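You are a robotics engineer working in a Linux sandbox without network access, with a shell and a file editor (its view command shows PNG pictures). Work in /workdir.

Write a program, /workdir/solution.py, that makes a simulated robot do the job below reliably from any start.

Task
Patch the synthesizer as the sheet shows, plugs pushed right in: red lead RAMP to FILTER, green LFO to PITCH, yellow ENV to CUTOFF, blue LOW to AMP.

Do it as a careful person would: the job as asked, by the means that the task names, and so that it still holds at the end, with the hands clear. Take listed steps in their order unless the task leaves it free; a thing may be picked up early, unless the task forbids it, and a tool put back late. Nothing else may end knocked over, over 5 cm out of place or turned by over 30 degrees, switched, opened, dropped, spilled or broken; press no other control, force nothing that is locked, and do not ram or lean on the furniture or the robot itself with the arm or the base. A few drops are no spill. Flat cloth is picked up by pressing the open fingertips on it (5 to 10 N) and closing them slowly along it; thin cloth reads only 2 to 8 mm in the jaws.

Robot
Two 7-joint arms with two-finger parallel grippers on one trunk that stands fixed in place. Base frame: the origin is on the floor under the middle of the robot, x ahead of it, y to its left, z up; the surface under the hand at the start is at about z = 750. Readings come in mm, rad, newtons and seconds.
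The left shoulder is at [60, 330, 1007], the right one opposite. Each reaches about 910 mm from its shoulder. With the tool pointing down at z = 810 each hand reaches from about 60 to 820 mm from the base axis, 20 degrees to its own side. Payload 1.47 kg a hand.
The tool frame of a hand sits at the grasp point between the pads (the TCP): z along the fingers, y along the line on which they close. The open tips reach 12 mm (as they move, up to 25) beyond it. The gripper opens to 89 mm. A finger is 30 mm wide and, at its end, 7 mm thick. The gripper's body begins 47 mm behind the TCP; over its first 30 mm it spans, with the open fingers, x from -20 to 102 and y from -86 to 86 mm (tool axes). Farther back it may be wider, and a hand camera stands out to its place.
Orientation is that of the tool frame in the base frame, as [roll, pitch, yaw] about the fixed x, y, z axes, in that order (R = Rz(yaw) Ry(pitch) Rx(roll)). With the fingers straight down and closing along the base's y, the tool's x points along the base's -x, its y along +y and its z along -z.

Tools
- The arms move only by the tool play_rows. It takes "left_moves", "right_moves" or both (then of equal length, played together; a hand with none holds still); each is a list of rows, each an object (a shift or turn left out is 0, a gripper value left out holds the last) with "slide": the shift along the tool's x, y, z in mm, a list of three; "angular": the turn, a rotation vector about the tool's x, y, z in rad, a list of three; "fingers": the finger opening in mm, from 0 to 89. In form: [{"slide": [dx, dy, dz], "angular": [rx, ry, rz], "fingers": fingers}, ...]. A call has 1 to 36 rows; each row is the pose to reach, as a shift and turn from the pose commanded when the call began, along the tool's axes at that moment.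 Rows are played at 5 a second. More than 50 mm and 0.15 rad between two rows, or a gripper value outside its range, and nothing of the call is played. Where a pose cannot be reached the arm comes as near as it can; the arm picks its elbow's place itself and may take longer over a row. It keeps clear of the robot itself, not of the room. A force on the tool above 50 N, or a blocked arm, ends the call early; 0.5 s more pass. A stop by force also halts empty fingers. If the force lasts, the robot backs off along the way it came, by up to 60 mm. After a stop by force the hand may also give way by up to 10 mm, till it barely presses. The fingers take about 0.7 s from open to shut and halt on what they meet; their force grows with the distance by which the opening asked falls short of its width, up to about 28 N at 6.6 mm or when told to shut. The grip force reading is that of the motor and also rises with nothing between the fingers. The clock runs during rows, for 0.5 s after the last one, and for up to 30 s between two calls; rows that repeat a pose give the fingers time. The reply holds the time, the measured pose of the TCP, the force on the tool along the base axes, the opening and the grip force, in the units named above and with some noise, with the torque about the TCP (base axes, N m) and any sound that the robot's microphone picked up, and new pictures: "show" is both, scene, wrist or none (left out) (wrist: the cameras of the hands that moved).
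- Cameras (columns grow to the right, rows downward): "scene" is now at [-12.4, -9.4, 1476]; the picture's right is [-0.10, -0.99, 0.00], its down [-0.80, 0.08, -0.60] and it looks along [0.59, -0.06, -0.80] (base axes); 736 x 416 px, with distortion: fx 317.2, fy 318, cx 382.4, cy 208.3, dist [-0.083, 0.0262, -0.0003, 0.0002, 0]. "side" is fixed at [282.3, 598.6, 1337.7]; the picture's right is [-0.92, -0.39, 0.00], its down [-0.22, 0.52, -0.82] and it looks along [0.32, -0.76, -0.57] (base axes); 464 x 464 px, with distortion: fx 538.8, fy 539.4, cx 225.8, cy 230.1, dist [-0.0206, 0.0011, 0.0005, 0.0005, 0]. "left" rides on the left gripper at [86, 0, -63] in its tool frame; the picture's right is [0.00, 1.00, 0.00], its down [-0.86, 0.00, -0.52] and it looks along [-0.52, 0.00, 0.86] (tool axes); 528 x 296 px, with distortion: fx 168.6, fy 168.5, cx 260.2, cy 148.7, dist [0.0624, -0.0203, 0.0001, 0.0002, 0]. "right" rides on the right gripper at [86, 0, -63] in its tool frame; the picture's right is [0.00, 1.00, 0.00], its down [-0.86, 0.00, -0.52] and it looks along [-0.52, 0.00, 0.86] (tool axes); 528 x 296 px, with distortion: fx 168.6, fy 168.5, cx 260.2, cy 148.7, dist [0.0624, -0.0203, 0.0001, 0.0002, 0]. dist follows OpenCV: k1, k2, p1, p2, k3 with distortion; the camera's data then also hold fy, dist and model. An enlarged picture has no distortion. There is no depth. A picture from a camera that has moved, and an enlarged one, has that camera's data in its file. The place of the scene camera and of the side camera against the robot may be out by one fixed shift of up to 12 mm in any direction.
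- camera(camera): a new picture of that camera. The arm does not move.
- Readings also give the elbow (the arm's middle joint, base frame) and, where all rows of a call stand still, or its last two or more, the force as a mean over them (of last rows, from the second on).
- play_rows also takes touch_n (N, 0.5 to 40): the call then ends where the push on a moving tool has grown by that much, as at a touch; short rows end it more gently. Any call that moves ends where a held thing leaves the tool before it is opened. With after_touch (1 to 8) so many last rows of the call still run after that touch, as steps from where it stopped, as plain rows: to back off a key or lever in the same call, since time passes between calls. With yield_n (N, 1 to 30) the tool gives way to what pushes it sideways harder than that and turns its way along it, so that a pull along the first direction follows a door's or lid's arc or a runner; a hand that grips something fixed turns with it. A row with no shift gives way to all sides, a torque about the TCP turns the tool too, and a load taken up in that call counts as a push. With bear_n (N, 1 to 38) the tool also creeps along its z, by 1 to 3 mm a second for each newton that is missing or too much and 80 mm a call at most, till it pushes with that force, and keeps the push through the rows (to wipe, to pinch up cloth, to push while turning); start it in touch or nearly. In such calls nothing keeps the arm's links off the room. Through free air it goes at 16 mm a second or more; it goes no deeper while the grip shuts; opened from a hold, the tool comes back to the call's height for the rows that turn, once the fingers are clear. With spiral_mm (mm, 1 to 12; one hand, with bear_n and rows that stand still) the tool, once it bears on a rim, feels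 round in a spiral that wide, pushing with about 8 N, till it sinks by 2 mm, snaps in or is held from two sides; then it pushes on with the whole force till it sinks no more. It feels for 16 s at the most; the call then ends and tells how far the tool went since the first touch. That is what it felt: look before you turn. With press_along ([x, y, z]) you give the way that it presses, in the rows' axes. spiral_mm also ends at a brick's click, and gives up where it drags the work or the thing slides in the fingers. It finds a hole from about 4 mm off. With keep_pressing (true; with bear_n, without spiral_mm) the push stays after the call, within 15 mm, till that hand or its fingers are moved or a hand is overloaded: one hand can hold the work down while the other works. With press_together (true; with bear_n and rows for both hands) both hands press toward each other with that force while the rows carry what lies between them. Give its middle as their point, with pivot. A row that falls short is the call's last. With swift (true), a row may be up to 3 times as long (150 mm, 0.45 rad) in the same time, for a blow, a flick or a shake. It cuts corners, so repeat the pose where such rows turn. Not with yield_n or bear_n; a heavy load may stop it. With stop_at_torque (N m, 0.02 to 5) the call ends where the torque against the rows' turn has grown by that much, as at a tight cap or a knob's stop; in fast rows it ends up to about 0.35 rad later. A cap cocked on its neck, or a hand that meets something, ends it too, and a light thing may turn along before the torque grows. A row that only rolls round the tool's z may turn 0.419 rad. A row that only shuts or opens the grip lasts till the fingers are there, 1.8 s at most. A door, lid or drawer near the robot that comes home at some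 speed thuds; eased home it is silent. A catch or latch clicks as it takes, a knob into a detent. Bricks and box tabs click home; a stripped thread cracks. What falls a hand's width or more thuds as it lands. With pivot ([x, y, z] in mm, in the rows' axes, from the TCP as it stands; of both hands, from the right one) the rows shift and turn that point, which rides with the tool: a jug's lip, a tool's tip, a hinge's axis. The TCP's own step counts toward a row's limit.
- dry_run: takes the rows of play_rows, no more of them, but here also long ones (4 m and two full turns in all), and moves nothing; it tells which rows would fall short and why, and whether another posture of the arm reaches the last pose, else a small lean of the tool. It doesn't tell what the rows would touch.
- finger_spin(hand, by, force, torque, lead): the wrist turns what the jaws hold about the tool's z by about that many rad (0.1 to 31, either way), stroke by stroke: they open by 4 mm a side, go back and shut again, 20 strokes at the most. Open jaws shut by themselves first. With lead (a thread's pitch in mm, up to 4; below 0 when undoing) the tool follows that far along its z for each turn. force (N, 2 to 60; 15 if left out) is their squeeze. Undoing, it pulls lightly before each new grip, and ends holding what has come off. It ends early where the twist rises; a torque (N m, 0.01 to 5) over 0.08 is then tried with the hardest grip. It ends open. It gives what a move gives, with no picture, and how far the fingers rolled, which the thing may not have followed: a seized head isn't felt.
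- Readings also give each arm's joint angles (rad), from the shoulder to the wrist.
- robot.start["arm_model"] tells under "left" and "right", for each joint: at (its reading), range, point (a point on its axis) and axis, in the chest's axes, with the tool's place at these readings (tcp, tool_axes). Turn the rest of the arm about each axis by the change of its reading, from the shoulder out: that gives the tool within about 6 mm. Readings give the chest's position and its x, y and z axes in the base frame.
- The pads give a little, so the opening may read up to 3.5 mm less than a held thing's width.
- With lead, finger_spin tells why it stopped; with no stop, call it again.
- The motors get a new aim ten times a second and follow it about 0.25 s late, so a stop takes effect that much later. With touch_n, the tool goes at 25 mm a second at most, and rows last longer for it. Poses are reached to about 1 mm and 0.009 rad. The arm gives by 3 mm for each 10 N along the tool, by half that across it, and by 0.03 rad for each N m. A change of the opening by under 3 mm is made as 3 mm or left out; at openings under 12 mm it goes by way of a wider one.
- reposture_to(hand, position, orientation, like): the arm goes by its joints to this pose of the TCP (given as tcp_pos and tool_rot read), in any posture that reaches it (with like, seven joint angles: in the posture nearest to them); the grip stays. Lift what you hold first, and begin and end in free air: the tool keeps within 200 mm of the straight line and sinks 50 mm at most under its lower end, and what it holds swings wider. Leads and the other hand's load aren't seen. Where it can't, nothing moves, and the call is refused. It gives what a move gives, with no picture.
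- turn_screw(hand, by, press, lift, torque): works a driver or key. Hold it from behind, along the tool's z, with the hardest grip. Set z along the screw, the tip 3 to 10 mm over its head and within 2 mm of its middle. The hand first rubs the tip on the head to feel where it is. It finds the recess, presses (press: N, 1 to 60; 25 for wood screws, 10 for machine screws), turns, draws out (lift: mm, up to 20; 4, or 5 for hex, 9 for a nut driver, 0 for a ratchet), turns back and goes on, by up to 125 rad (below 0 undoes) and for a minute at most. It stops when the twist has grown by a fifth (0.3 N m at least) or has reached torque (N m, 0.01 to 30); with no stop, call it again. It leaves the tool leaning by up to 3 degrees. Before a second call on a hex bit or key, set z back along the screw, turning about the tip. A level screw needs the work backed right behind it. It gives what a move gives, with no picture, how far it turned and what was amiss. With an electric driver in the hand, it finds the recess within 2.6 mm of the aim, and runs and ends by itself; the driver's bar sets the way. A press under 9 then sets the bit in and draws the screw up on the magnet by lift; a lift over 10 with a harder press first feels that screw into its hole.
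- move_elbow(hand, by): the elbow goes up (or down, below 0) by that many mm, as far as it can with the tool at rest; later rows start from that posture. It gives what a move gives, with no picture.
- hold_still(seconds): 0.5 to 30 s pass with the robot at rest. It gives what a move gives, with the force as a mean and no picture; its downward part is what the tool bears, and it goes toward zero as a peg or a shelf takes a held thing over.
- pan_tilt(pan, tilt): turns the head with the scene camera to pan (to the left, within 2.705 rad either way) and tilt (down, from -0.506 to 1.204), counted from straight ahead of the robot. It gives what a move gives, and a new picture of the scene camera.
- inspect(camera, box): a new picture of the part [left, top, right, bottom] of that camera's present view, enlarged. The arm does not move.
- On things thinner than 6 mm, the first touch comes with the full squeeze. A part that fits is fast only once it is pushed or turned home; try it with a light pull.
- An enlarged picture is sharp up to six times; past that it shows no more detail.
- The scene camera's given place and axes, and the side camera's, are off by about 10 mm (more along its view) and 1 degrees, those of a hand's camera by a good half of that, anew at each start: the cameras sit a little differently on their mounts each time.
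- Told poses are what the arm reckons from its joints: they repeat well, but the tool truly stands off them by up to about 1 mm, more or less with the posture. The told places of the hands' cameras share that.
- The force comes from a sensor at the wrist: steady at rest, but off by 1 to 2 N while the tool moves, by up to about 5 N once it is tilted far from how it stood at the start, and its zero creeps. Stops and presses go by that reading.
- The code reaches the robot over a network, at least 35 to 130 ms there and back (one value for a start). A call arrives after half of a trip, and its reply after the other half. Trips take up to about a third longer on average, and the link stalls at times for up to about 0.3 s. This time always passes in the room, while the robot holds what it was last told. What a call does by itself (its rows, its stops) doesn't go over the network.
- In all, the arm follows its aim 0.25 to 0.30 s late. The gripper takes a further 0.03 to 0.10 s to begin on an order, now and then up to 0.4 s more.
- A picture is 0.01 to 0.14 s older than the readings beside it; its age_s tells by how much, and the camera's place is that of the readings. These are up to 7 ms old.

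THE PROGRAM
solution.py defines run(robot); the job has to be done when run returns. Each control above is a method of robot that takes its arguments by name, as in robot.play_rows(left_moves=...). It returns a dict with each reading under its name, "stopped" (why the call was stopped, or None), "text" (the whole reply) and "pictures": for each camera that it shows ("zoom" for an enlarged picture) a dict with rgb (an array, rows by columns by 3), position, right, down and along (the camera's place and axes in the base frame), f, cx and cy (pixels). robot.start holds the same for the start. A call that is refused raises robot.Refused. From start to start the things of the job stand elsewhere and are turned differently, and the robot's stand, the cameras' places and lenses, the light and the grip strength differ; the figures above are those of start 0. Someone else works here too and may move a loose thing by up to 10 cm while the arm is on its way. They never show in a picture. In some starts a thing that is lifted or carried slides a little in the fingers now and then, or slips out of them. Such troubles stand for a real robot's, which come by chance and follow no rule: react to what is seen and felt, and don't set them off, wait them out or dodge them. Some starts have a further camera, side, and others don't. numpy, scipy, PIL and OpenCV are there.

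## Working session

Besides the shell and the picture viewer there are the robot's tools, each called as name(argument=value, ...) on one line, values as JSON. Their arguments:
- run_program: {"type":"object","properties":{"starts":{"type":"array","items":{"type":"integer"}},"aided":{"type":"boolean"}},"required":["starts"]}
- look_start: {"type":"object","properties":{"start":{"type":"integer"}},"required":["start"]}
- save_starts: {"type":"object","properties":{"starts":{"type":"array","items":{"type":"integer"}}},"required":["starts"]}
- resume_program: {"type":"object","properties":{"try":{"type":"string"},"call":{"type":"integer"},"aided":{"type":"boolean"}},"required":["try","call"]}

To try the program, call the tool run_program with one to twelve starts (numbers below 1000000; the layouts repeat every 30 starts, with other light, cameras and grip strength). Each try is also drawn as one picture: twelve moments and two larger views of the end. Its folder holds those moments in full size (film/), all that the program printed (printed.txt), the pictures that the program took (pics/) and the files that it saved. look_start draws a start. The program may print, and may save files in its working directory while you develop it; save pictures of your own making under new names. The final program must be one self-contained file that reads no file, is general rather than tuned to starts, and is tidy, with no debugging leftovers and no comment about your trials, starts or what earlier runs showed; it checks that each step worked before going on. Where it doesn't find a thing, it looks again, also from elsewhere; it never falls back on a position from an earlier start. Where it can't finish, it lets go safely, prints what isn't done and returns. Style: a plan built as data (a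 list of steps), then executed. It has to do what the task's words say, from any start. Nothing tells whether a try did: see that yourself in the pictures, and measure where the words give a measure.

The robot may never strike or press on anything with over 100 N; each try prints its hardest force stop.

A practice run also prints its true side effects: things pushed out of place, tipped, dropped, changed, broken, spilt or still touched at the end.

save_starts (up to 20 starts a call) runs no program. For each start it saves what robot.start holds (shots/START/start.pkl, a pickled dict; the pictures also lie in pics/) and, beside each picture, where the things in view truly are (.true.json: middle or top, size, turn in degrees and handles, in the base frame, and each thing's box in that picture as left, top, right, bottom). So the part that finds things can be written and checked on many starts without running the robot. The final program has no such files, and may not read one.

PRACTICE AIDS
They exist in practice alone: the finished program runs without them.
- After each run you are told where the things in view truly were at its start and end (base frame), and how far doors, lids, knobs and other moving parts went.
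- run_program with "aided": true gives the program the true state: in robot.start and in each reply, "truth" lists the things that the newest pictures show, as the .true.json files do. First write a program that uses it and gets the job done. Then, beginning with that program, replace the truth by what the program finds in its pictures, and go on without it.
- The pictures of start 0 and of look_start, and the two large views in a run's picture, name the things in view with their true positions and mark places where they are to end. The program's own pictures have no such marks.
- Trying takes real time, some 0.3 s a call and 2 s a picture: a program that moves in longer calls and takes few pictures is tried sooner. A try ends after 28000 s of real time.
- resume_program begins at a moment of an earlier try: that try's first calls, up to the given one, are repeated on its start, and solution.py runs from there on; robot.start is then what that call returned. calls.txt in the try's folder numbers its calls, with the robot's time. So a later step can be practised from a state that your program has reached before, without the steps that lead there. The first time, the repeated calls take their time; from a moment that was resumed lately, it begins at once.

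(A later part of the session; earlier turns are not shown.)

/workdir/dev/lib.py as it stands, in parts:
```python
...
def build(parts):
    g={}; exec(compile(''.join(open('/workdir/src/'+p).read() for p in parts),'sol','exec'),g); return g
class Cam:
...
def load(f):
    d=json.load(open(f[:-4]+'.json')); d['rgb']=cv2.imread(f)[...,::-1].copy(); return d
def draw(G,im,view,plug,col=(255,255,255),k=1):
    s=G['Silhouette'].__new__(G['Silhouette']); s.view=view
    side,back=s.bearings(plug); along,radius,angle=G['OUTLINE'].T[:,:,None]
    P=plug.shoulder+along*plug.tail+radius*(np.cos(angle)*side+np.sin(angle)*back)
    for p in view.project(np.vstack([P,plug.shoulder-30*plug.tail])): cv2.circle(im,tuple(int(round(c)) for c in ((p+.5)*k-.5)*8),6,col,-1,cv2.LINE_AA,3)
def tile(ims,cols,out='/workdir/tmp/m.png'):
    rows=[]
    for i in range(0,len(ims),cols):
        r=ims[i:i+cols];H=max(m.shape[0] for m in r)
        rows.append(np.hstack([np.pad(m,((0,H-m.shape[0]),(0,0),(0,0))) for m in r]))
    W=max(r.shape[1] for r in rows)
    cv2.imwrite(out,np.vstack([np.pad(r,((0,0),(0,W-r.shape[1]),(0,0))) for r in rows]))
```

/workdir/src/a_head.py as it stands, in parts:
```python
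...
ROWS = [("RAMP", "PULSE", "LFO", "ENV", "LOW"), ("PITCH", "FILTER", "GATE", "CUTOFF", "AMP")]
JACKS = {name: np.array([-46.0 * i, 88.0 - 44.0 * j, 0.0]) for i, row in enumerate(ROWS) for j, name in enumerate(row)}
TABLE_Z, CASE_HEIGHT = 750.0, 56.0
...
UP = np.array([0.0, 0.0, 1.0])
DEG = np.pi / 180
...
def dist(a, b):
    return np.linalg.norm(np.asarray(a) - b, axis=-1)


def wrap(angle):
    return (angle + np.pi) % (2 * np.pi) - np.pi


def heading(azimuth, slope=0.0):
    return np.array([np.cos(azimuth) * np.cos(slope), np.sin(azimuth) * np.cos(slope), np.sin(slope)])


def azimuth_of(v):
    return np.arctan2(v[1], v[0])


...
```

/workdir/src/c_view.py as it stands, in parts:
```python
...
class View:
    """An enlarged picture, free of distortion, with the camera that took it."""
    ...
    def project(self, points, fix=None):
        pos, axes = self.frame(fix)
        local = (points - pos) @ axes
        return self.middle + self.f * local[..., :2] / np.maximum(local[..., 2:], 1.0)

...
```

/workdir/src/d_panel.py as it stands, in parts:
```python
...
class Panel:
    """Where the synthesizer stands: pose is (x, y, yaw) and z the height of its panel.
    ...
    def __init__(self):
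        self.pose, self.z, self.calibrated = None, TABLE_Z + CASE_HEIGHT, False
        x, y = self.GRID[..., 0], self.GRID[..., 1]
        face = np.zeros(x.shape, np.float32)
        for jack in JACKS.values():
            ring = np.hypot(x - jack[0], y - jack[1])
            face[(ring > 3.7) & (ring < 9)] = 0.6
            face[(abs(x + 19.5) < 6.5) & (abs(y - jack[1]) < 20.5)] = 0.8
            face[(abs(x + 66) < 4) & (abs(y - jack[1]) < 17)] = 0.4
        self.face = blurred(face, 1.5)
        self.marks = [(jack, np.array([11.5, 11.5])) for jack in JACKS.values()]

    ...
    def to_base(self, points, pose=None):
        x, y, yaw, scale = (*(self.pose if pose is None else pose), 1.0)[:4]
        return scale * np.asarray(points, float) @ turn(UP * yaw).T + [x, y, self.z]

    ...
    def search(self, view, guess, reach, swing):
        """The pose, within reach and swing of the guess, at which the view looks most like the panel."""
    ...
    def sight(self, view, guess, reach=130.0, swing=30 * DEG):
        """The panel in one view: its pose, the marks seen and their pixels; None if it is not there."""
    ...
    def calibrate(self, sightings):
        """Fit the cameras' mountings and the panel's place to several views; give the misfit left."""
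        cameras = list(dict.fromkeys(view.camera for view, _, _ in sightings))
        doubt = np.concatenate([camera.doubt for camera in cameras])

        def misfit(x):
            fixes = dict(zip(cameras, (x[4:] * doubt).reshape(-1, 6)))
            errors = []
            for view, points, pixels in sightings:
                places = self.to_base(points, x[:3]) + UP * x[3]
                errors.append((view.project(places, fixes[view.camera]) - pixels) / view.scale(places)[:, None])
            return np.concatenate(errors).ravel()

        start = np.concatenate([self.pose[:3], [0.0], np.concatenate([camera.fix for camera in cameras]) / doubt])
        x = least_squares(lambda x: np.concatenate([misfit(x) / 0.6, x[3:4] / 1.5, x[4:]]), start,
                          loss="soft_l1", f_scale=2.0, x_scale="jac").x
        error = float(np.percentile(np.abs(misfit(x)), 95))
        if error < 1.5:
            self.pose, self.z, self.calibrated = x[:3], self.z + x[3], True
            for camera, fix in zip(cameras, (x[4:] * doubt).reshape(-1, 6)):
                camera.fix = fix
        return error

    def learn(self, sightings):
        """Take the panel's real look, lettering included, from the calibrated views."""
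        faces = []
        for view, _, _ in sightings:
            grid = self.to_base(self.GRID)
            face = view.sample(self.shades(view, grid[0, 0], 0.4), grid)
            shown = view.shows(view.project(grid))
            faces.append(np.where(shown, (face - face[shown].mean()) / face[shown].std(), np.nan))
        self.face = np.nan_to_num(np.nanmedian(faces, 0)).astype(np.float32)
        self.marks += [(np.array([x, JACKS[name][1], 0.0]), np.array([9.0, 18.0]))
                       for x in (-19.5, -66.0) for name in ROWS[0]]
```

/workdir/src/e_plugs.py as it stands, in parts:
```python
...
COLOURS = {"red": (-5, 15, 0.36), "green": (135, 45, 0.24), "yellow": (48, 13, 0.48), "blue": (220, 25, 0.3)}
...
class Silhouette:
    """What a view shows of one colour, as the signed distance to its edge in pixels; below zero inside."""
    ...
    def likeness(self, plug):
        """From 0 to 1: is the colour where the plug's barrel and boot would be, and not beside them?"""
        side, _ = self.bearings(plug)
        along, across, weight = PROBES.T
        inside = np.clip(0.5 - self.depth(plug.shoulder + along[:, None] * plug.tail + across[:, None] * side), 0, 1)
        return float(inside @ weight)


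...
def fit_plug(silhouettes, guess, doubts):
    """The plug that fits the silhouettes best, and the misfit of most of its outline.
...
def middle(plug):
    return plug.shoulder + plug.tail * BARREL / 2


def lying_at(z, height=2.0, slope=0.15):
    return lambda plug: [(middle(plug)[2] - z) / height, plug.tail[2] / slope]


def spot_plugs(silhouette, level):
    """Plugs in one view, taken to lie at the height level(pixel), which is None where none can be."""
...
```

```bash
cd /workdir; sed -i 's/if error < 1.5:/if error < 2.5:/' src/d_panel.py; cat > tmp/t.py <<'E'
import sys; sys.path.insert(0,'/workdir/dev')
from lib import *
G=build(['a_head.py','b_arm.py','c_view.py','d_panel.py','e_plugs.py']); globals().update(G)
ims=[]
for run in sys.argv[1:]:
  L=pickle.load(open(run+'/log.pkl','rb'))
  C={k:Cam(k) for k in ('scene','left','right')}; P=Panel(); wide=View(C['scene'],L[0]['pic']); _,P.pose=P.search(wide,np.array([580,0,0.]),330,20*DEG)
  V=[View(C[l['cam']],l['pic']) for l in L if l['tag'] in ('panel','cal')]
  for it in range(3):
    S=[]
    for v in V:
        r=P.sight(v,P.pose,80,10*DEG)
        if r: S.append((v,*r[1:])); P.pose=r[0]
    e=P.calibrate(S)
    if it==1: P.learn(S)
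  print(run,[len(s[1]) for s in S],round(e,2),P.pose*[1,1,57.3],round(P.z,1),[c.fix*[1,1,1,57,57,57] for k,c in C.items()],[(t['centre'],t['yaw']) for l in L for t in l['truth'] if t['name']=='patch synthesizer'][:1])
  for c in COLOURS:
    ls=[l for l in L if l['tag'].endswith(' '+c)]
    if not ls: continue
    vs=[View(C[l['cam']],l['pic']) for l in ls]; tcp=ls[-1]['pose'][0]
    ps=[p for l,p in spot_plugs(Silhouette(wide,c,P.to_base([0,0,0])),lambda p:757)]; Q=min(ps,key=lambda p:dist(middle(p)[:2],tcp[:2]))
    T=min([t for l in L for t in l['truth'] if t['name']==c+' plug'],key=lambda t:dist(t['centre'],Q.shoulder)); u=heading((T['yaw']-90)*DEG); sh=np.array(T['centre'])-6.5*u; n=np.cross(UP,u)
    def err(p): return ((p.shoulder-sh)@np.array([u,n,UP]).T).round(1).tolist(),round(wrap(azimuth_of(p.tail)-azimuth_of(u))/DEG,1),round(p.tail[2]/DEG,1)
    t=time.time(); sl=[Silhouette(v,c,Q.shoulder) for v in vs]
    F,m=fit_plug(sl[:2],Q,lying_at(757,8,.3)); F2,m2=fit_plug(sl,F,lying_at(757,8,.3))
    print('  ',c,err(Q),'|',err(F),round(m,2),'|',err(F2),round(m2,2),[round(s.likeness(F),2) for s in sl],round(time.time()-t,2))
    for v,s in list(zip(vs,sl))[::2]:
        im=v.rgb[...,::-1].copy(); im[abs(s.edge)<.5]=(255,0,255); draw(G,im,v,F2); x,y=v.project(middle(F2)).astype(int); im=np.pad(im,((150,150),(150,150),(0,0)))[y+40:y+270,x+70:x+230]; ims.append(im)
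if len(sys.argv)==2: ims=[cv2.resize(i,None,fx=2,fy=2,interpolation=cv2.INTER_CUBIC) for i in ims]
tile(ims,4 if len(sys.argv)==2 else 8)
E
python3 tmp/t.py runs/011_start18
```

```text
runs/011_start18 [20, 17, 18, 18, 16, 19, 18] 0.94 [607.3   13.63  -1.61] 806.5 [array([ 9.96,  7.13, 28.91, -1.4 ,  0.11, -0.43]), array([ 0.63,  2.43, 23.77,  0.01,  0.5 , -0.32]), array([-1.37, -1.69,  5.29, -0.21, -0.27,  1.02])] [([608.0, 13.0, 779.0], -92.0)]
   red ([8.8, -2.1, 0.4], np.float64(2.6), np.float64(-1.1)) | ([-5.1, 0.3, -4.7], np.float64(1.1), np.float64(3.9)) 0.43 | ([-4.9, 0.4, -4.0], np.float64(1.1), np.float64(2.8)) 0.45 [1.0, 1.0, 0.84] 0.08
   green ([6.9, 1.1, 0.1], np.float64(-0.2), np.float64(-0.2)) | ([-1.5, 0.3, -0.5], np.float64(0.7), np.float64(8.3)) 0.65 | ([-1.9, 1.1, -1.4], np.float64(-0.2), np.float64(8.4)) 1.0 [1.0, 1.0, 0.9] 0.1
   yellow ([4.9, 5.2, 1.2], np.float64(-3.3), np.float64(-2.6)) | ([-4.2, -1.5, -6.5], np.float64(-0.2), np.float64(6.0)) 0.35 | ([-4.1, -1.5, -6.4], np.float64(-0.1), np.float64(5.7)) 0.35 [1.0, 1.0, 0.94] 0.08
   blue ([6.1, 6.6, 0.4], np.float64(-0.5), np.float64(0.1)) | ([-5.9, -1.3, -6.6], np.float64(-0.4), np.float64(4.7)) 0.26 | ([-5.7, -1.3, -5.9], np.float64(-0.4), np.float64(3.4)) 0.31 [1.0, 1.0, 0.83] 0.1
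```

View /workdir/tmp/m.png

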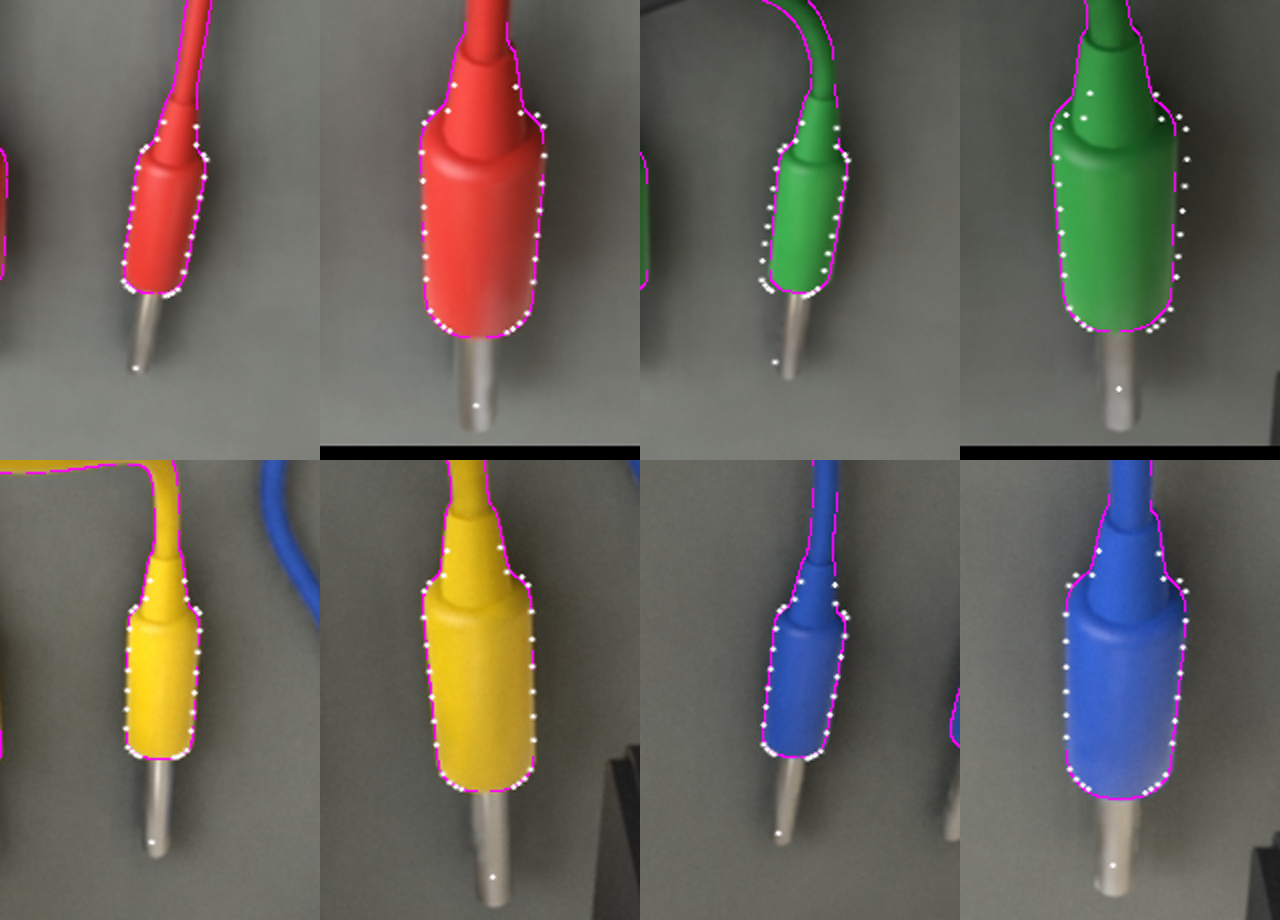

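```bash
cd /workdir; sed -i 's/np.array(\[-46.0 \* i, 88.0 - 44.0 \* j, 0.0\])/np.array([-47.0 * i, 90.0 - 45.0 * j, 0.0])/' src/a_head.py; sed -i 's/(ring > 3.7) & (ring < 9)/(ring > 3.8) \& (ring < 9.2)/; s/abs(x + 19.5) < 6.5) & (abs(y - jack\[1\]) < 20.5/abs(x + 20) < 6.5) \& (abs(y - jack[1]) < 21/; s/abs(x + 66) < 4/abs(x + 67) < 4/; s/for x in (-19.5, -66.0)/for x in (-20.0, -67.0)/' src/d_panel.py; python3 tmp/t.py runs/011_start18;  sed -i 's/^PIN, BARREL, BOOT, RADIUS, CORD = .*/PIN, BARREL, BOOT, RADIUS, CORD = 30.0, 29.5, 13.5, 7.0, 380.0/' src/a_head.py;  python3 tmp/t.py runs/011_start18
```

```text
runs/011_start18 [20, 17, 18, 17, 16, 19, 18] 0.8 [607.55  13.6   -1.77] 806.6 [array([ 9.41,  8.65,  9.91, -1.4 ,  0.16, -0.33]), array([ 1.46,  2.64, 19.47,  0.06,  0.27, -0.24]), array([-1.46, -1.59, -0.14, -0.18, -0.26,  1.17])] [([608.0, 13.0, 779.0], -92.0)]
   red ([3.9, 0.6, -0.3], np.float64(1.4), np.float64(1.5)) | ([-1.8, 0.4, -1.6], np.float64(0.7), np.float64(4.0)) 0.42 | ([-1.6, 0.4, -0.9], np.float64(0.8), np.float64(3.0)) 0.41 [1.0, 1.0, 0.84] 0.07
   green ([2.9, 2.6, -0.6], np.float64(-1.8), np.float64(2.6)) | ([1.7, 0.2, 2.6], np.float64(0.5), np.float64(8.5)) 0.59 | ([1.3, 0.9, 1.7], np.float64(-0.2), np.float64(8.3)) 0.98 [1.0, 1.0, 0.9] 0.09
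   yellow ([4.7, 0.8, 0.6], np.float64(-2.8), np.float64(-0.5)) | ([-1.2, -1.6, -2.1], np.float64(-0.3), np.float64(5.9)) 0.34 | ([-1.2, -1.6, -2.0], np.float64(-0.3), np.float64(5.6)) 0.38 [1.0, 1.0, 0.94] 0.1
   blue ([3.7, 1.3, 0.0], np.float64(-0.1), np.float64(1.4)) | ([-2.0, -1.4, -2.8], np.float64(-0.5), np.float64(4.3)) 0.28 | ([-1.8, -1.3, -2.1], np.float64(-0.5), np.float64(3.4)) 0.36 [1.0, 1.0, 0.84] 0.08
runs/011_start18 [20, 17, 18, 17, 16, 19, 18] 0.8 [607.55  13.6   -1.77] 806.6 [array([ 9.41,  8.65,  9.91, -1.4 ,  0.16, -0.33]), array([ 1.46,  2.64, 19.47,  0.06,  0.27, -0.24]), array([-1.46, -1.59, -0.14, -0.18, -0.26,  1.17])] [([608.0, 13.0, 779.0], -92.0)]
   red ([3.9, 0.7, -0.6], np.float64(0.6), np.float64(3.0)) | ([-1.0, 0.4, -0.2], np.float64(0.8), np.float64(0.2)) 0.29 | ([-0.8, 0.4, 0.1], np.float64(0.8), np.float64(-0.3)) 0.31 [1.0, 1.0, 0.9] 0.1
   green ([3.3, 3.1, -1.2], np.float64(-3.3), np.float64(5.3)) | ([2.6, 0.1, 4.1], np.float64(0.7), np.float64(5.2)) 0.48 | ([2.3, 0.6, 3.1], np.float64(0.3), np.float64(5.3)) 0.95 [1.0, 1.0, 0.94] 0.1
   yellow ([5.1, 0.5, -0.1], np.float64(-1.4), np.float64(2.3)) | ([-0.4, -1.6, -0.1], np.float64(-0.2), np.float64(0.1)) 0.31 | ([-0.4, -1.6, -0.6], np.float64(-0.2), np.float64(1.0)) 0.34 [1.0, 1.0, 1.0] 0.1
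   blue ([4.0, 0.9, -0.7], np.float64(1.4), np.float64(4.5)) | ([-1.2, -1.3, -1.5], np.float64(-0.6), np.float64(0.5)) 0.24 | ([-1.1, -1.2, -1.2], np.float64(-0.7), np.float64(0.2)) 0.31 [1.0, 1.0, 0.9] 0.11
```

View /workdir/tmp/m.png

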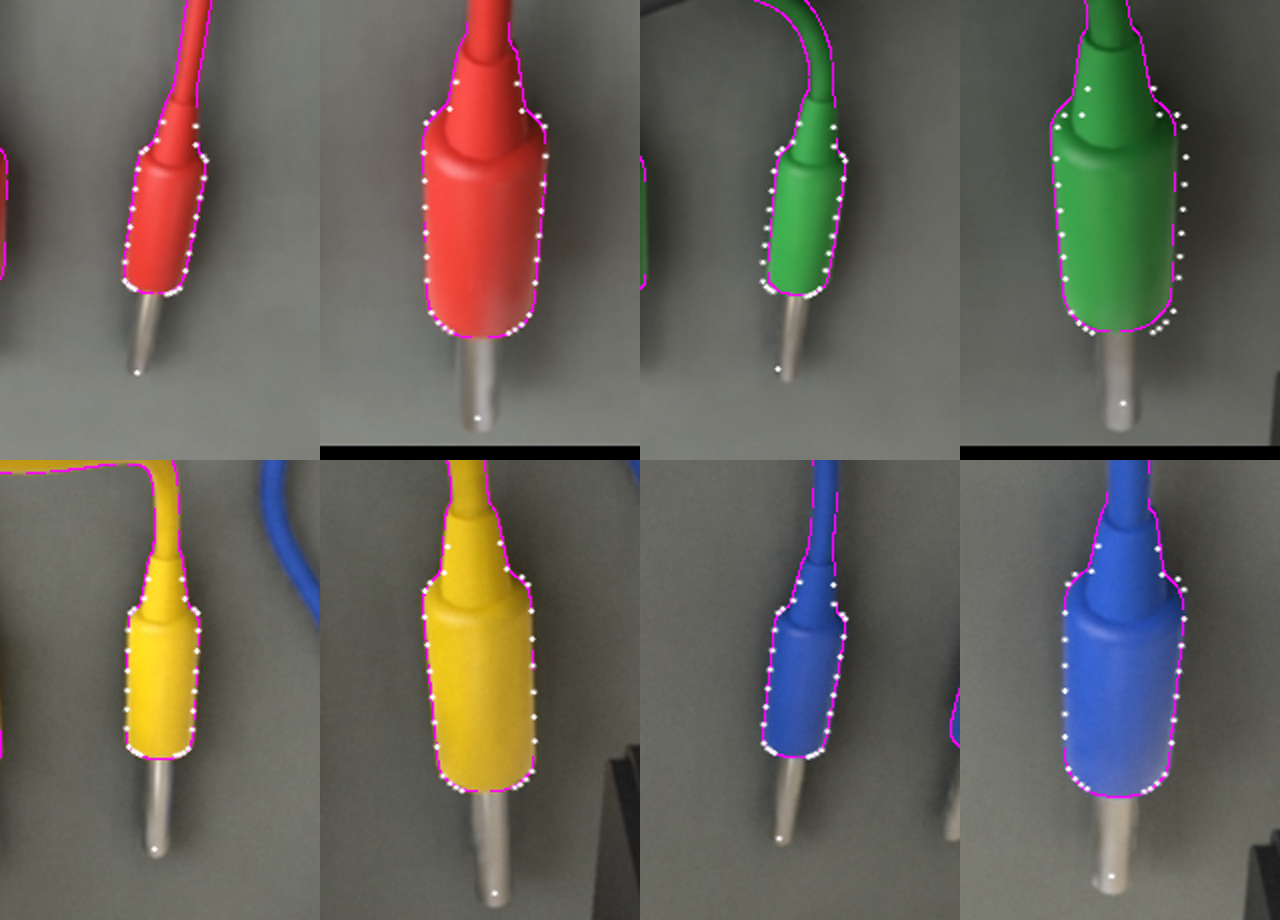

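```bash
cd /workdir; ls; ls src dev tmp runs | head -100; wc -l src/*; cat src/a_head.py
```

```text
dev
pics
runs
shots
solution.py
src
start0
tmp
dev:
b0.py
e1.py
e2.py
k0.py
lib.py

runs:
003_start0
004_start0
005_start0
006_start17
006_start24
006_start7
006_start9
007_start3
007_start9
008_start28
008_start3
008_start39
008_start47
008_start67
008_start69
008_start9
009_start11
009_start14
009_start16
009_start17
009_start18
009_start20
009_start21
009_start27
009_start3
009_start6
010_start18
011_start18

src:
a_head.py
b_arm.py
c_view.py
d_panel.py
e_plugs.py
t_survey.py

tmp:
g.py
kin.py
m.png
mont.py
ov.py
ov0.png
ov1.png
ov2.png
ov2.py
ov3.png
ov3.py
ov4.png
t.py
t2.py
  144 src/a_head.py
  220 src/b_arm.py
   84 src/c_view.py
  154 src/d_panel.py
  139 src/e_plugs.py
   42 src/t_survey.py
  783 total
"""Patch the synthesizer: each plug is taken across its barrel, turned upright and pushed into its jack.

Lengths are in mm, angles in rad, forces in N. The panel frame has its origin in the LFO jack,
x away from the player, y to the player's left and z up.
"""
from collections import namedtuple
from itertools import product

import cv2
import numpy as np
from scipy.ndimage import map_coordinates
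from scipy.optimize import least_squares
from scipy.spatial.transform import Rotation as Rot

PATCH = [("red", "RAMP", "FILTER"), ("green", "LFO", "PITCH"), ("yellow", "ENV", "CUTOFF"), ("blue", "LOW", "AMP")]

# The synthesizer and its leads.
ROWS = [("RAMP", "PULSE", "LFO", "ENV", "LOW"), ("PITCH", "FILTER", "GATE", "CUTOFF", "AMP")]
JACKS = {name: np.array([-47.0 * i, 90.0 - 45.0 * j, 0.0]) for i, row in enumerate(ROWS) for j, name in enumerate(row)}
TABLE_Z, CASE_HEIGHT = 750.0, 56.0
CASE_FRONT, CASE_BACK, CASE_SIDE, CHEEK_Y = -84.0, 86.0, 129.0, 124.0
KNOBS = [(57.0, y) for y in (-84.0, -28.0, 28.0, 84.0)]
PIN, BARREL, BOOT, RADIUS, CORD = 30.0, 29.5, 13.5, 7.0, 380.0

SIDES = {"left": 1, "right": -1}
UP = np.array([0.0, 0.0, 1.0])
DEG = np.pi / 180

Box = namedtuple("Box", "centre axes half")
Plug = namedtuple("Plug", "shoulder tail")  # where the pin meets the barrel, and the unit vector toward the cord


class Trouble(Exception):
    """A step did not go as planned; it may be tried again after a fresh look."""


# ---------------------------------------------------------------- geometry

def unit(v):
    return v / np.maximum(np.linalg.norm(v, axis=-1, keepdims=True), 1e-9)


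def dist(a, b):
    return np.linalg.norm(np.asarray(a) - b, axis=-1)


def wrap(angle):
    return (angle + np.pi) % (2 * np.pi) - np.pi


def heading(azimuth, slope=0.0):
    return np.array([np.cos(azimuth) * np.cos(slope), np.sin(azimuth) * np.cos(slope), np.sin(slope)])


def azimuth_of(v):
    return np.arctan2(v[1], v[0])


def turn(vector):
    return Rot.from_rotvec(vector).as_matrix()


def tool_axes(azimuth, tilt):
    """Fingers swung from straight down toward the azimuth by tilt, with the camera ahead of or above them."""
    x, z = heading(azimuth, tilt), heading(azimuth, tilt - np.pi / 2)
    return np.stack([x, np.cross(z, x), z], 1)


def box_between(low, high, origin=np.zeros(3), axes=np.eye(3)):
    low, high = np.array(low, float), np.array(high, float)
    return Box(origin + axes @ (low + high) / 2, axes, (high - low) / 2)


def rod(a, b, radius):
    along = unit(b - a)
    across = unit(np.cross(along, UP if abs(along[2]) < 0.9 else [0.0, 1.0, 0.0]))
    return Box((a + b) / 2, np.stack([along, across, np.cross(along, across)], 1),
               np.array([dist(a, b) / 2, radius, radius]))


def gaps(points, boxes):
    """For each point a lower bound of its distance to the boxes; below zero inside of one."""
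    points = np.asarray(points, np.float32)
    flat = points.reshape(-1, 3).T
    gap = np.full(flat.shape[1], 1e3, np.float32)
    for centre, axes, half in boxes:
        local = np.abs(axes.T.astype(np.float32) @ flat - (centre @ axes).astype(np.float32)[:, None])
        gap = np.minimum(gap, (local - half.astype(np.float32)[:, None]).max(0))
    return gap.reshape(points.shape[:-1])


def skin(near, far, step):
    """Points on the solid between two rectangles, each given as (x0, x1, y0, y1, z)."""
    near, far = np.array(near, float), np.array(far, float)
    size = np.maximum(near[[1, 3]] - near[[0, 2]], far[[1, 3]] - far[[0, 2]])
    counts = np.ceil(np.append(size, np.abs(far - near).max()) / step).astype(int) + 1
    grid = np.array(list(product(*(np.linspace(0, 1, n) for n in counts))))
    u, v, w = grid[((grid == 0) | (grid == 1)).any(1)].T
    x0, x1, y0, y1, z = near[:, None] + (far - near)[:, None] * w
    return np.stack([x0 + (x1 - x0) * u, y0 + (y1 - y0) * v, z], 1)


PAD_HALF, PAD_END = 16.0, 24.5
PALM = np.vstack([skin((-22, 22, -51, 51, -47), (-38, 38, -51, 51, -160), 17),
                  skin((-57, -33, -17, 17, -80), (-57, -33, -17, 17, -121), 14),
                  skin((85, 95, -14, 14, -64), (70, 108, -14, 14, -86), 14),
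                  skin((70, 108, -14, 14, -86), (30, 75, -14, 14, -122), 14)])


def hull(opening):
    """Points on the hand, in the tool frame, for openings of up to 40."""
    y = opening / 2
    finger = np.vstack([skin((-PAD_HALF, PAD_HALF, y, y + 7, PAD_END), (-PAD_HALF, PAD_HALF, y, y + 12, 17), 8),
                        skin((-PAD_HALF, PAD_HALF, y, y + 12, 17), (-PAD_HALF, PAD_HALF, y, y + 14, -22), 13),
                        skin((-12, 12, y, y + 14, -22), (-12, 12, y + 30, y + 52, -42), 12),
                        skin((-12, 12, y + 30, y + 52, -42), (-12, 12, y + 30, y + 52, -54), 12)])
    return np.vstack([finger, finger * [1, -1, 1], PALM])


def placed(points, pos, rot):
    """Points of the tool frame in the base frame, for one pose or many."""
    return np.asarray(pos)[..., None, :] + points @ np.swapaxes(rot, -1, -2)


def plug_in_hand(lean, depth, start):
    """A plug between the pads, in the tool frame.

    Its tail is turned by lean from the camera's side toward the wrist. The pads begin at start
    behind its shoulder and reach past its axis by depth.
    """
    tail = np.array([np.cos(lean), 0.0, -np.sin(lean)])
    past = np.sign(np.cos(lean)) * np.array([np.sin(lean), 0.0, np.cos(lean)])
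    corners = np.array([[-PAD_HALF, 0.0, PAD_END], [PAD_HALF, 0.0, PAD_END]])
    return Plug(((corners @ tail).min() - start) * tail + ((corners @ past).max() - depth) * past, tail)


def pose_for(held, plug, across):
    """The tool pose that puts a plug held as `held` onto `plug`, with the tool's y toward `across`."""
    def frame(tail, y):
        y = unit(y - tail * (y @ tail))
        return np.stack([tail, y, np.cross(tail, y)], 1)
    rot = frame(plug.tail, across) @ frame(held.tail, np.array([0.0, 1.0, 0.0])).T
    return plug.shoulder - rot @ held.shoulder, rot
```

```bash
cd /workdir; cat src/b_arm.py src/c_view.py
```

```text
# ---------------------------------------------------------------- arms

class Arm:
    """Kinematics of one arm, for many postures at once."""

    SEEDS = np.array([[-1.3, -0.4, -1.0, 0.9, -2.9, 0.4, -2.9], [1.3, 1.0, 1.0, 2.5, 2.9, 1.8, 2.9]])
    STRAIGHT_ELBOW, LINK_RADIUS = 2.72, np.repeat([65.0, 62.0, 46.0], 5)

    def __init__(self, start, side):
        model = start["arm_model"][side]
        axes, origin = np.array(start["chest axes"]).T, np.array(start["chest position"])
        self.at = np.array(model["at"])
        self.low, self.high = np.array(model["range"]).T
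        self.high[3] = min(self.high[3], self.STRAIGHT_ELBOW + 0.1)
        self.point = np.array(model["point"]) @ axes.T + origin
        self.axis = unit(np.array(model["axis"]) @ axes.T)
        self.tcp = axes @ model["tcp"] + origin
        self.tool = Rot.from_matrix(axes @ np.array(model["tool_axes"]).T).as_matrix()
        self.random = np.random.default_rng(0)

    def forward(self, q):
        """The tool's position and axes, and each joint's point and axis."""
        q = np.atleast_2d(q) - self.at
        rot, shift = np.tile(np.eye(3), (len(q), 1, 1)), np.zeros((len(q), 3))
        points, axes = np.empty((len(q), 7, 3)), np.empty((len(q), 7, 3))
        for i, (point, axis) in enumerate(zip(self.point, self.axis)):
            points[:, i], axes[:, i] = rot @ point + shift, rot @ axis
            k, a = np.cross(np.eye(3), axis), q[:, i, None, None]
            rot = rot @ (np.eye(3) + np.sin(a) * k + (1 - np.cos(a)) * (k @ k))
            shift = points[:, i] - rot @ point
        return rot @ self.tcp + shift, rot @ self.tool, points, axes

    def links(self, points):
        """Centres of the balls, of LINK_RADIUS, that cover the arm."""
        chain, t = points[:, [1, 3, 4, 6], None], np.linspace(0, 1, 5)[:, None]
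        return (chain[:, :-1] * (1 - t) + chain[:, 1:] * t).reshape(len(points), -1, 3)

    def solve(self, pos, rot, seeds, rounds):
        """Damped least squares from each seed, shunning the joint limits; also tells which ones arrived."""
        q, low, high = np.array(seeds, float), self.low + 0.12, self.high - 0.12
        for k in range(rounds + 1):
            p, r, points, axes = self.forward(q)
            error = np.hstack([(pos - p) / 300, Rot.from_matrix(rot @ r.transpose(0, 2, 1)).as_rotvec()])
            if k == rounds:
                return q, np.abs(error).max(1) < 3e-3
            jac = np.concatenate([np.cross(axes, p[:, None] - points) / 300, axes], 2)
            push = 0.3 * (np.maximum(low + 0.35 - q, 0) - np.maximum(q - high + 0.35, 0)) * (k < rounds - 4)
            rest = error - np.einsum("nij,ni->nj", jac, push)
            gram = jac.transpose(0, 2, 1) @ jac + 1e-4 * np.eye(6)
            step = push + (jac @ np.linalg.solve(gram, rest[..., None]))[..., 0]
            q = np.clip(q + step / np.maximum(1, np.abs(step).max(1, keepdims=True) / 0.4), low, high)

    def strain(self, q):
        """A cost for joints near their limits, a swung-out elbow and a wrist bent the wrong way."""
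        room = np.minimum(q - self.low, self.high - q)
        return (4 * np.maximum(0.4 - room, 0).sum(-1) + 0.5 * np.abs(q[..., 2]) ** 2
                + 4 * np.maximum(0.35 - q[..., 5], 0))

    def postures(self, chains, now, tries):
        """Postures along chains of poses, from `now` and random seeds: the chain's index and its postures."""
        pos = np.array([[p for p, _ in chain] for chain in chains])
        rot = np.array([[r for _, r in chain] for chain in chains])
        index = np.repeat(np.arange(len(chains)), tries + 1)
        q = self.random.uniform(*self.SEEDS, (len(index), 7))
        q[::tries + 1] = now
        q, ok = self.solve(pos[index, -1], rot[index, -1], q, 28)
        index, path = index[ok], q[ok, None]
        for k in range(pos.shape[1] - 2, -1, -1):
            if not len(index):
                return index, np.empty((0, pos.shape[1], 7))
            q, ok = self.solve(pos[index, k], rot[index, k], path[:, 0], 12)
            ok &= np.abs(q - path[:, 0]).max(1) < 0.5 + dist(pos[index, k], pos[index, k + 1]) / 250
            index, path = index[ok], np.concatenate([q[:, None], path], 1)[ok]
        return index, path


class Hand:
    """One hand of the robot: its readings and its moves."""

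    COARSE = hull(40)[::3]

    def __init__(self, link, side):
        self.link, self.side, self.sign = link, side, SIDES[side]
        self.arm = Arm(link.robot.start, side)
        self.held = None

    def read(self, name):
        return np.array(self.link.now[f"{self.side}_{name}"], float)

    @property
    def pose(self):
        return self.read("tcp_pos"), Rot.from_euler("xyz", self.read("tool_rot")).as_matrix()

    @property
    def joints(self):
        return self.read("joint angles")

    def boxes(self):
        """The room that this arm takes up."""
        pos, rot, points, _ = self.arm.forward(self.joints)
        chain = points[0, [1, 3, 4, 6]]
        return [rod(a, b, 55.0) for a, b in zip(chain, chain[1:])] + [
            box_between((-45, -65, -160), (105, 65, 25), pos[0], rot[0])]

    def play(self, rows, **options):
        """Play rows; tell whether the call was stopped."""
        return bool(self.link.call("play_rows", **{f"{self.side}_moves": rows}, **options)["stopped"])

    def follow(self, poses, step=30.0, fingers=None, touch=None):
        """Go through poses along straight lines; tell whether something stopped the hand on the way."""
        goals, (pos, rot) = [], self.pose
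        for p, r in poses:
            swing = Rot.from_matrix(r @ rot.T).as_rotvec()
            n = int(max(dist(p, pos) / step, np.linalg.norm(swing) / 0.1)) + 1
            goals += [(pos + (p - pos) * k / n, turn(swing * k / n) @ rot) for k in range(1, n + 1)]
            pos, rot = p, r
        for first in range(0, len(goals), 35):
            pos, rot = self.pose
            rows = [{"slide": (rot.T @ (p - pos)).tolist(), "angular": Rot.from_matrix(rot.T @ r).as_rotvec().tolist()}
                    for p, r in goals[first:first + 35]]
            if fingers is not None:
                rows[0]["fingers"] = fingers
            if self.play(rows + rows[-1:], **({"touch_n": touch} if touch else {})):
                return True
        return False

    def slide(self, pos, rot=None, **options):
        return self.follow([(pos, self.pose[1] if rot is None else rot)], **options)

    def shift(self, by, **options):
        return self.slide(self.pose[0] + by, **options)

    def grip(self, opening):
        self.play([{"fingers": opening}] * 4)
        return float(self.read("opening"))

    def swing(self, q):
        """Go by the joints to a posture."""
        pos, rot, _, _ = self.arm.forward(q)
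        reply = self.link.call("reposture_to", hand=self.side, position=pos[0].tolist(), like=q.tolist(),
                               orientation=Rot.from_matrix(rot[0]).as_euler("xyz").tolist())
        if reply["stopped"] or dist(self.pose[0], pos[0]) > 15:
            raise Trouble(f"the {self.side} arm was stopped on its way")

    def room(self, q, boxes, points=None):
        """How far arm and hand stay from the boxes, for postures in an array of any shape."""
        pos, rot, joints, _ = self.arm.forward(q.reshape(-1, 7))
        gap = (gaps(self.arm.links(joints), boxes) - self.arm.LINK_RADIUS).min(1)
        if points is not None:
            gap = np.minimum(gap, gaps(placed(points, pos, rot), boxes).min(1))
        return gap.reshape(q.shape[:-1])

    def line_cost(self, a, b, boxes, extra):
        """The cost of straight joint moves from postures a to postures b; 100 and more where they hit something."""
        a, b = np.broadcast_arrays(np.atleast_2d(a), np.atleast_2d(b))
        t = np.linspace(0, 1, 12)[1:, None]
        q = a[:, None] * (1 - t) + b[:, None] * t
        gap = self.room(q, boxes, self.COARSE).min(1)
        cost = 0.5 * np.linalg.norm(b - a, axis=1) + np.maximum(35 - gap, 0) / 10 + 100 * (gap < 5)
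        if extra is not None:
            pos, rot, _, _ = self.arm.forward(q.reshape(-1, 7))
            cost += extra(pos, rot).reshape(q.shape[:2]).max(1)
        return cost

    def route(self, goals, costs, boxes, extra=None):
        """The best of the goal postures, and the way there: straight, or by one posture in between."""
        if not len(goals):
            raise Trouble(f"the {self.side} hand cannot reach its goal")
        now = self.joints
        near = np.argsort(costs + 0.5 * np.linalg.norm(goals - now, axis=1))[:60]
        total = costs[near] + self.line_cost(now, goals[near], boxes, extra)
        best, way = near[total.argmin()], []
        if total.min() > costs[near[0]] + 0.5 * np.linalg.norm(goals[near[0]] - now) + 1:
            random = self.arm.random
            pick = random.choice(np.append(near[:8], best), 240)
            via = now + (goals[pick] - now) * random.uniform(0.2, 0.8, (240, 1)) + random.normal(0, 0.3, (240, 7))
            via = np.clip(via, self.arm.low + 0.15, self.arm.high - 0.15)
            around = (costs[pick] + self.line_cost(now, via, boxes, extra)
                      + self.line_cost(via, goals[pick], boxes, extra) + 0.3)
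            if around.min() < total.min():
                best, way, total = pick[around.argmin()], [via[around.argmin()]], around
        if total.min() >= 100:
            raise Trouble(f"the {self.side} arm has no free way to its goal")
        return best, way + [goals[best]]

    def reach(self, chains, costs, boxes, tries=10):
        """Postures that follow chains of poses with the arm in the clear: chain index, postures and cost."""
        if not len(chains):
            return np.empty(0, int), np.empty((0, 1, 7)), np.empty(0)
        index, path = self.arm.postures(chains, self.joints, tries)
        if not len(index):
            return index, path, np.empty(0)
        gap = self.room(path, boxes).min(1)
        cost = np.asarray(costs, float)[index] + self.arm.strain(path).max(1) + np.maximum(30 - gap, 0) / 15
        return index[gap > 0], path[gap > 0], cost[gap > 0]

    def travel(self, chains, costs, boxes, extra=None, tries=10):
        """Go to the first pose of the best chain of poses; give its index and its postures."""
        index, path, cost = self.reach(chains, costs, boxes, tries)
        best, way = self.route(path[:, 0], cost, boxes, extra)
        for q in way:
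            self.swing(q)
        return index[best], path[best]


class Link:
    """The robot and its latest readings."""

    def __init__(self, robot):
        self.robot, self.now = robot, dict(robot.start)

    def call(self, name, **arguments):
        try:
            reply = getattr(self.robot, name)(**arguments)
        except self.robot.Refused as refusal:
            raise Trouble(f"{name} was refused: {refusal}") from None
        self.now.update(reply)
        return reply


# ---------------------------------------------------------------- cameras

def camera_frame(picture):
    axes = np.array([picture["right"], picture["down"], picture["along"]], float).T
    return np.array(picture["position"], float), Rot.from_matrix(axes).as_matrix()


class View:
    """An enlarged picture, free of distortion, with the camera that took it."""

    def __init__(self, camera, picture):
        self.camera, self.rgb = camera, np.asarray(picture["rgb"])
        self.told = camera_frame(picture)
        self.f, self.middle = picture["f"], np.array([picture["cx"], picture["cy"]], float)
        self.size = np.array(self.rgb.shape[1::-1])

    def frame(self, fix=None):
        """The camera's place and axes, with the error of its mounting taken out."""
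        fix = self.camera.fix if fix is None else fix
        pos, axes = self.told
        return pos + axes @ fix[:3], axes @ turn(fix[3:])

    def project(self, points, fix=None):
        pos, axes = self.frame(fix)
        local = (points - pos) @ axes
        return self.middle + self.f * local[..., :2] / np.maximum(local[..., 2:], 1.0)

    def scale(self, points):
        """Pixels for each mm at these points."""
        pos, axes = self.frame()
        return self.f / np.maximum((points - pos) @ axes[:, 2], 1.0)

    def on_level(self, pixels, z):
        """Where the rays through these pixels meet the height z."""
        pos, axes = self.frame()
        flat = (np.asarray(pixels, float) - self.middle) / self.f
        rays = np.concatenate([flat, np.ones_like(flat[..., :1])], -1) @ axes.T
        return pos + rays * ((z - pos[2]) / np.minimum(rays[..., 2:], -1e-3))

    def shows(self, pixels, margin=0):
        return ((pixels >= margin) & (pixels <= self.size - 1 - margin)).all(-1)

    def sample(self, image, points):
        """The image's values at a grid of points; zero outside of it."""
        return cv2.remap(image, self.project(points).astype(np.float32), None, cv2.INTER_LINEAR)


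class Camera:
    """The scene camera or a hand's camera; `fix` is the error of its mounting, as a shift and a turn."""

    def __init__(self, link, name, picture, hand=None):
        self.link, self.name, self.hand, self.lens = link, name, hand, picture
        self.fix = np.zeros(6)
        self.doubt = np.array([10.0, 10.0, 30.0, DEG, DEG, DEG]) * (0.6 if hand else 1.0)
        pos, axes = camera_frame(picture)
        tcp, rot = hand.pose if hand else (np.zeros(3), np.eye(3))
        self.mount = rot.T @ (pos - tcp), rot.T @ axes

    def look(self, points=None):
        """A picture enlarged onto these points, or of all that the camera sees."""
        size = np.array(self.lens["rgb"].shape[1::-1], float)
        low, high = np.zeros(2), size
        if points is not None:
            tcp, rot = self.hand.pose if self.hand else (np.zeros(3), np.eye(3))
            local = (points - tcp - rot @ self.mount[0]) @ rot @ self.mount[1]
            flat = np.clip(local[:, :2] / np.maximum(local[:, 2:], 1.0), -1.6, 1.6)
            k1, k2 = self.lens.get("dist", (0, 0))[:2]
            r2 = (flat ** 2).sum(1, keepdims=True)
            pixels = flat * (1 + k1 * r2 + k2 * r2 ** 2) * self.lens["f"] + [self.lens["cx"], self.lens["cy"]]
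            span = size * np.clip((np.ptp(pixels, axis=0) / size).max(), 1 / 6, 1)
            low = np.clip((pixels.min(0) + pixels.max(0) - span) / 2, 0, size - span)
            high = low + span
        box = [int(round(v)) for v in (*low, *high)]
        return View(self, self.link.call("inspect", camera=self.name, box=box)["pictures"]["zoom"])

    def aim(self, target, distance, rot):
        """The tool pose with these axes from which a hand's camera looks straight at the target."""
        return target - rot @ (self.mount[0] + distance * self.mount[1][:, 2]), rot


def around(point, x, y=None, z=0.0):
    return point + np.array(list(product((-x, x), (-(y or x), y or x), (-z, z))))
```

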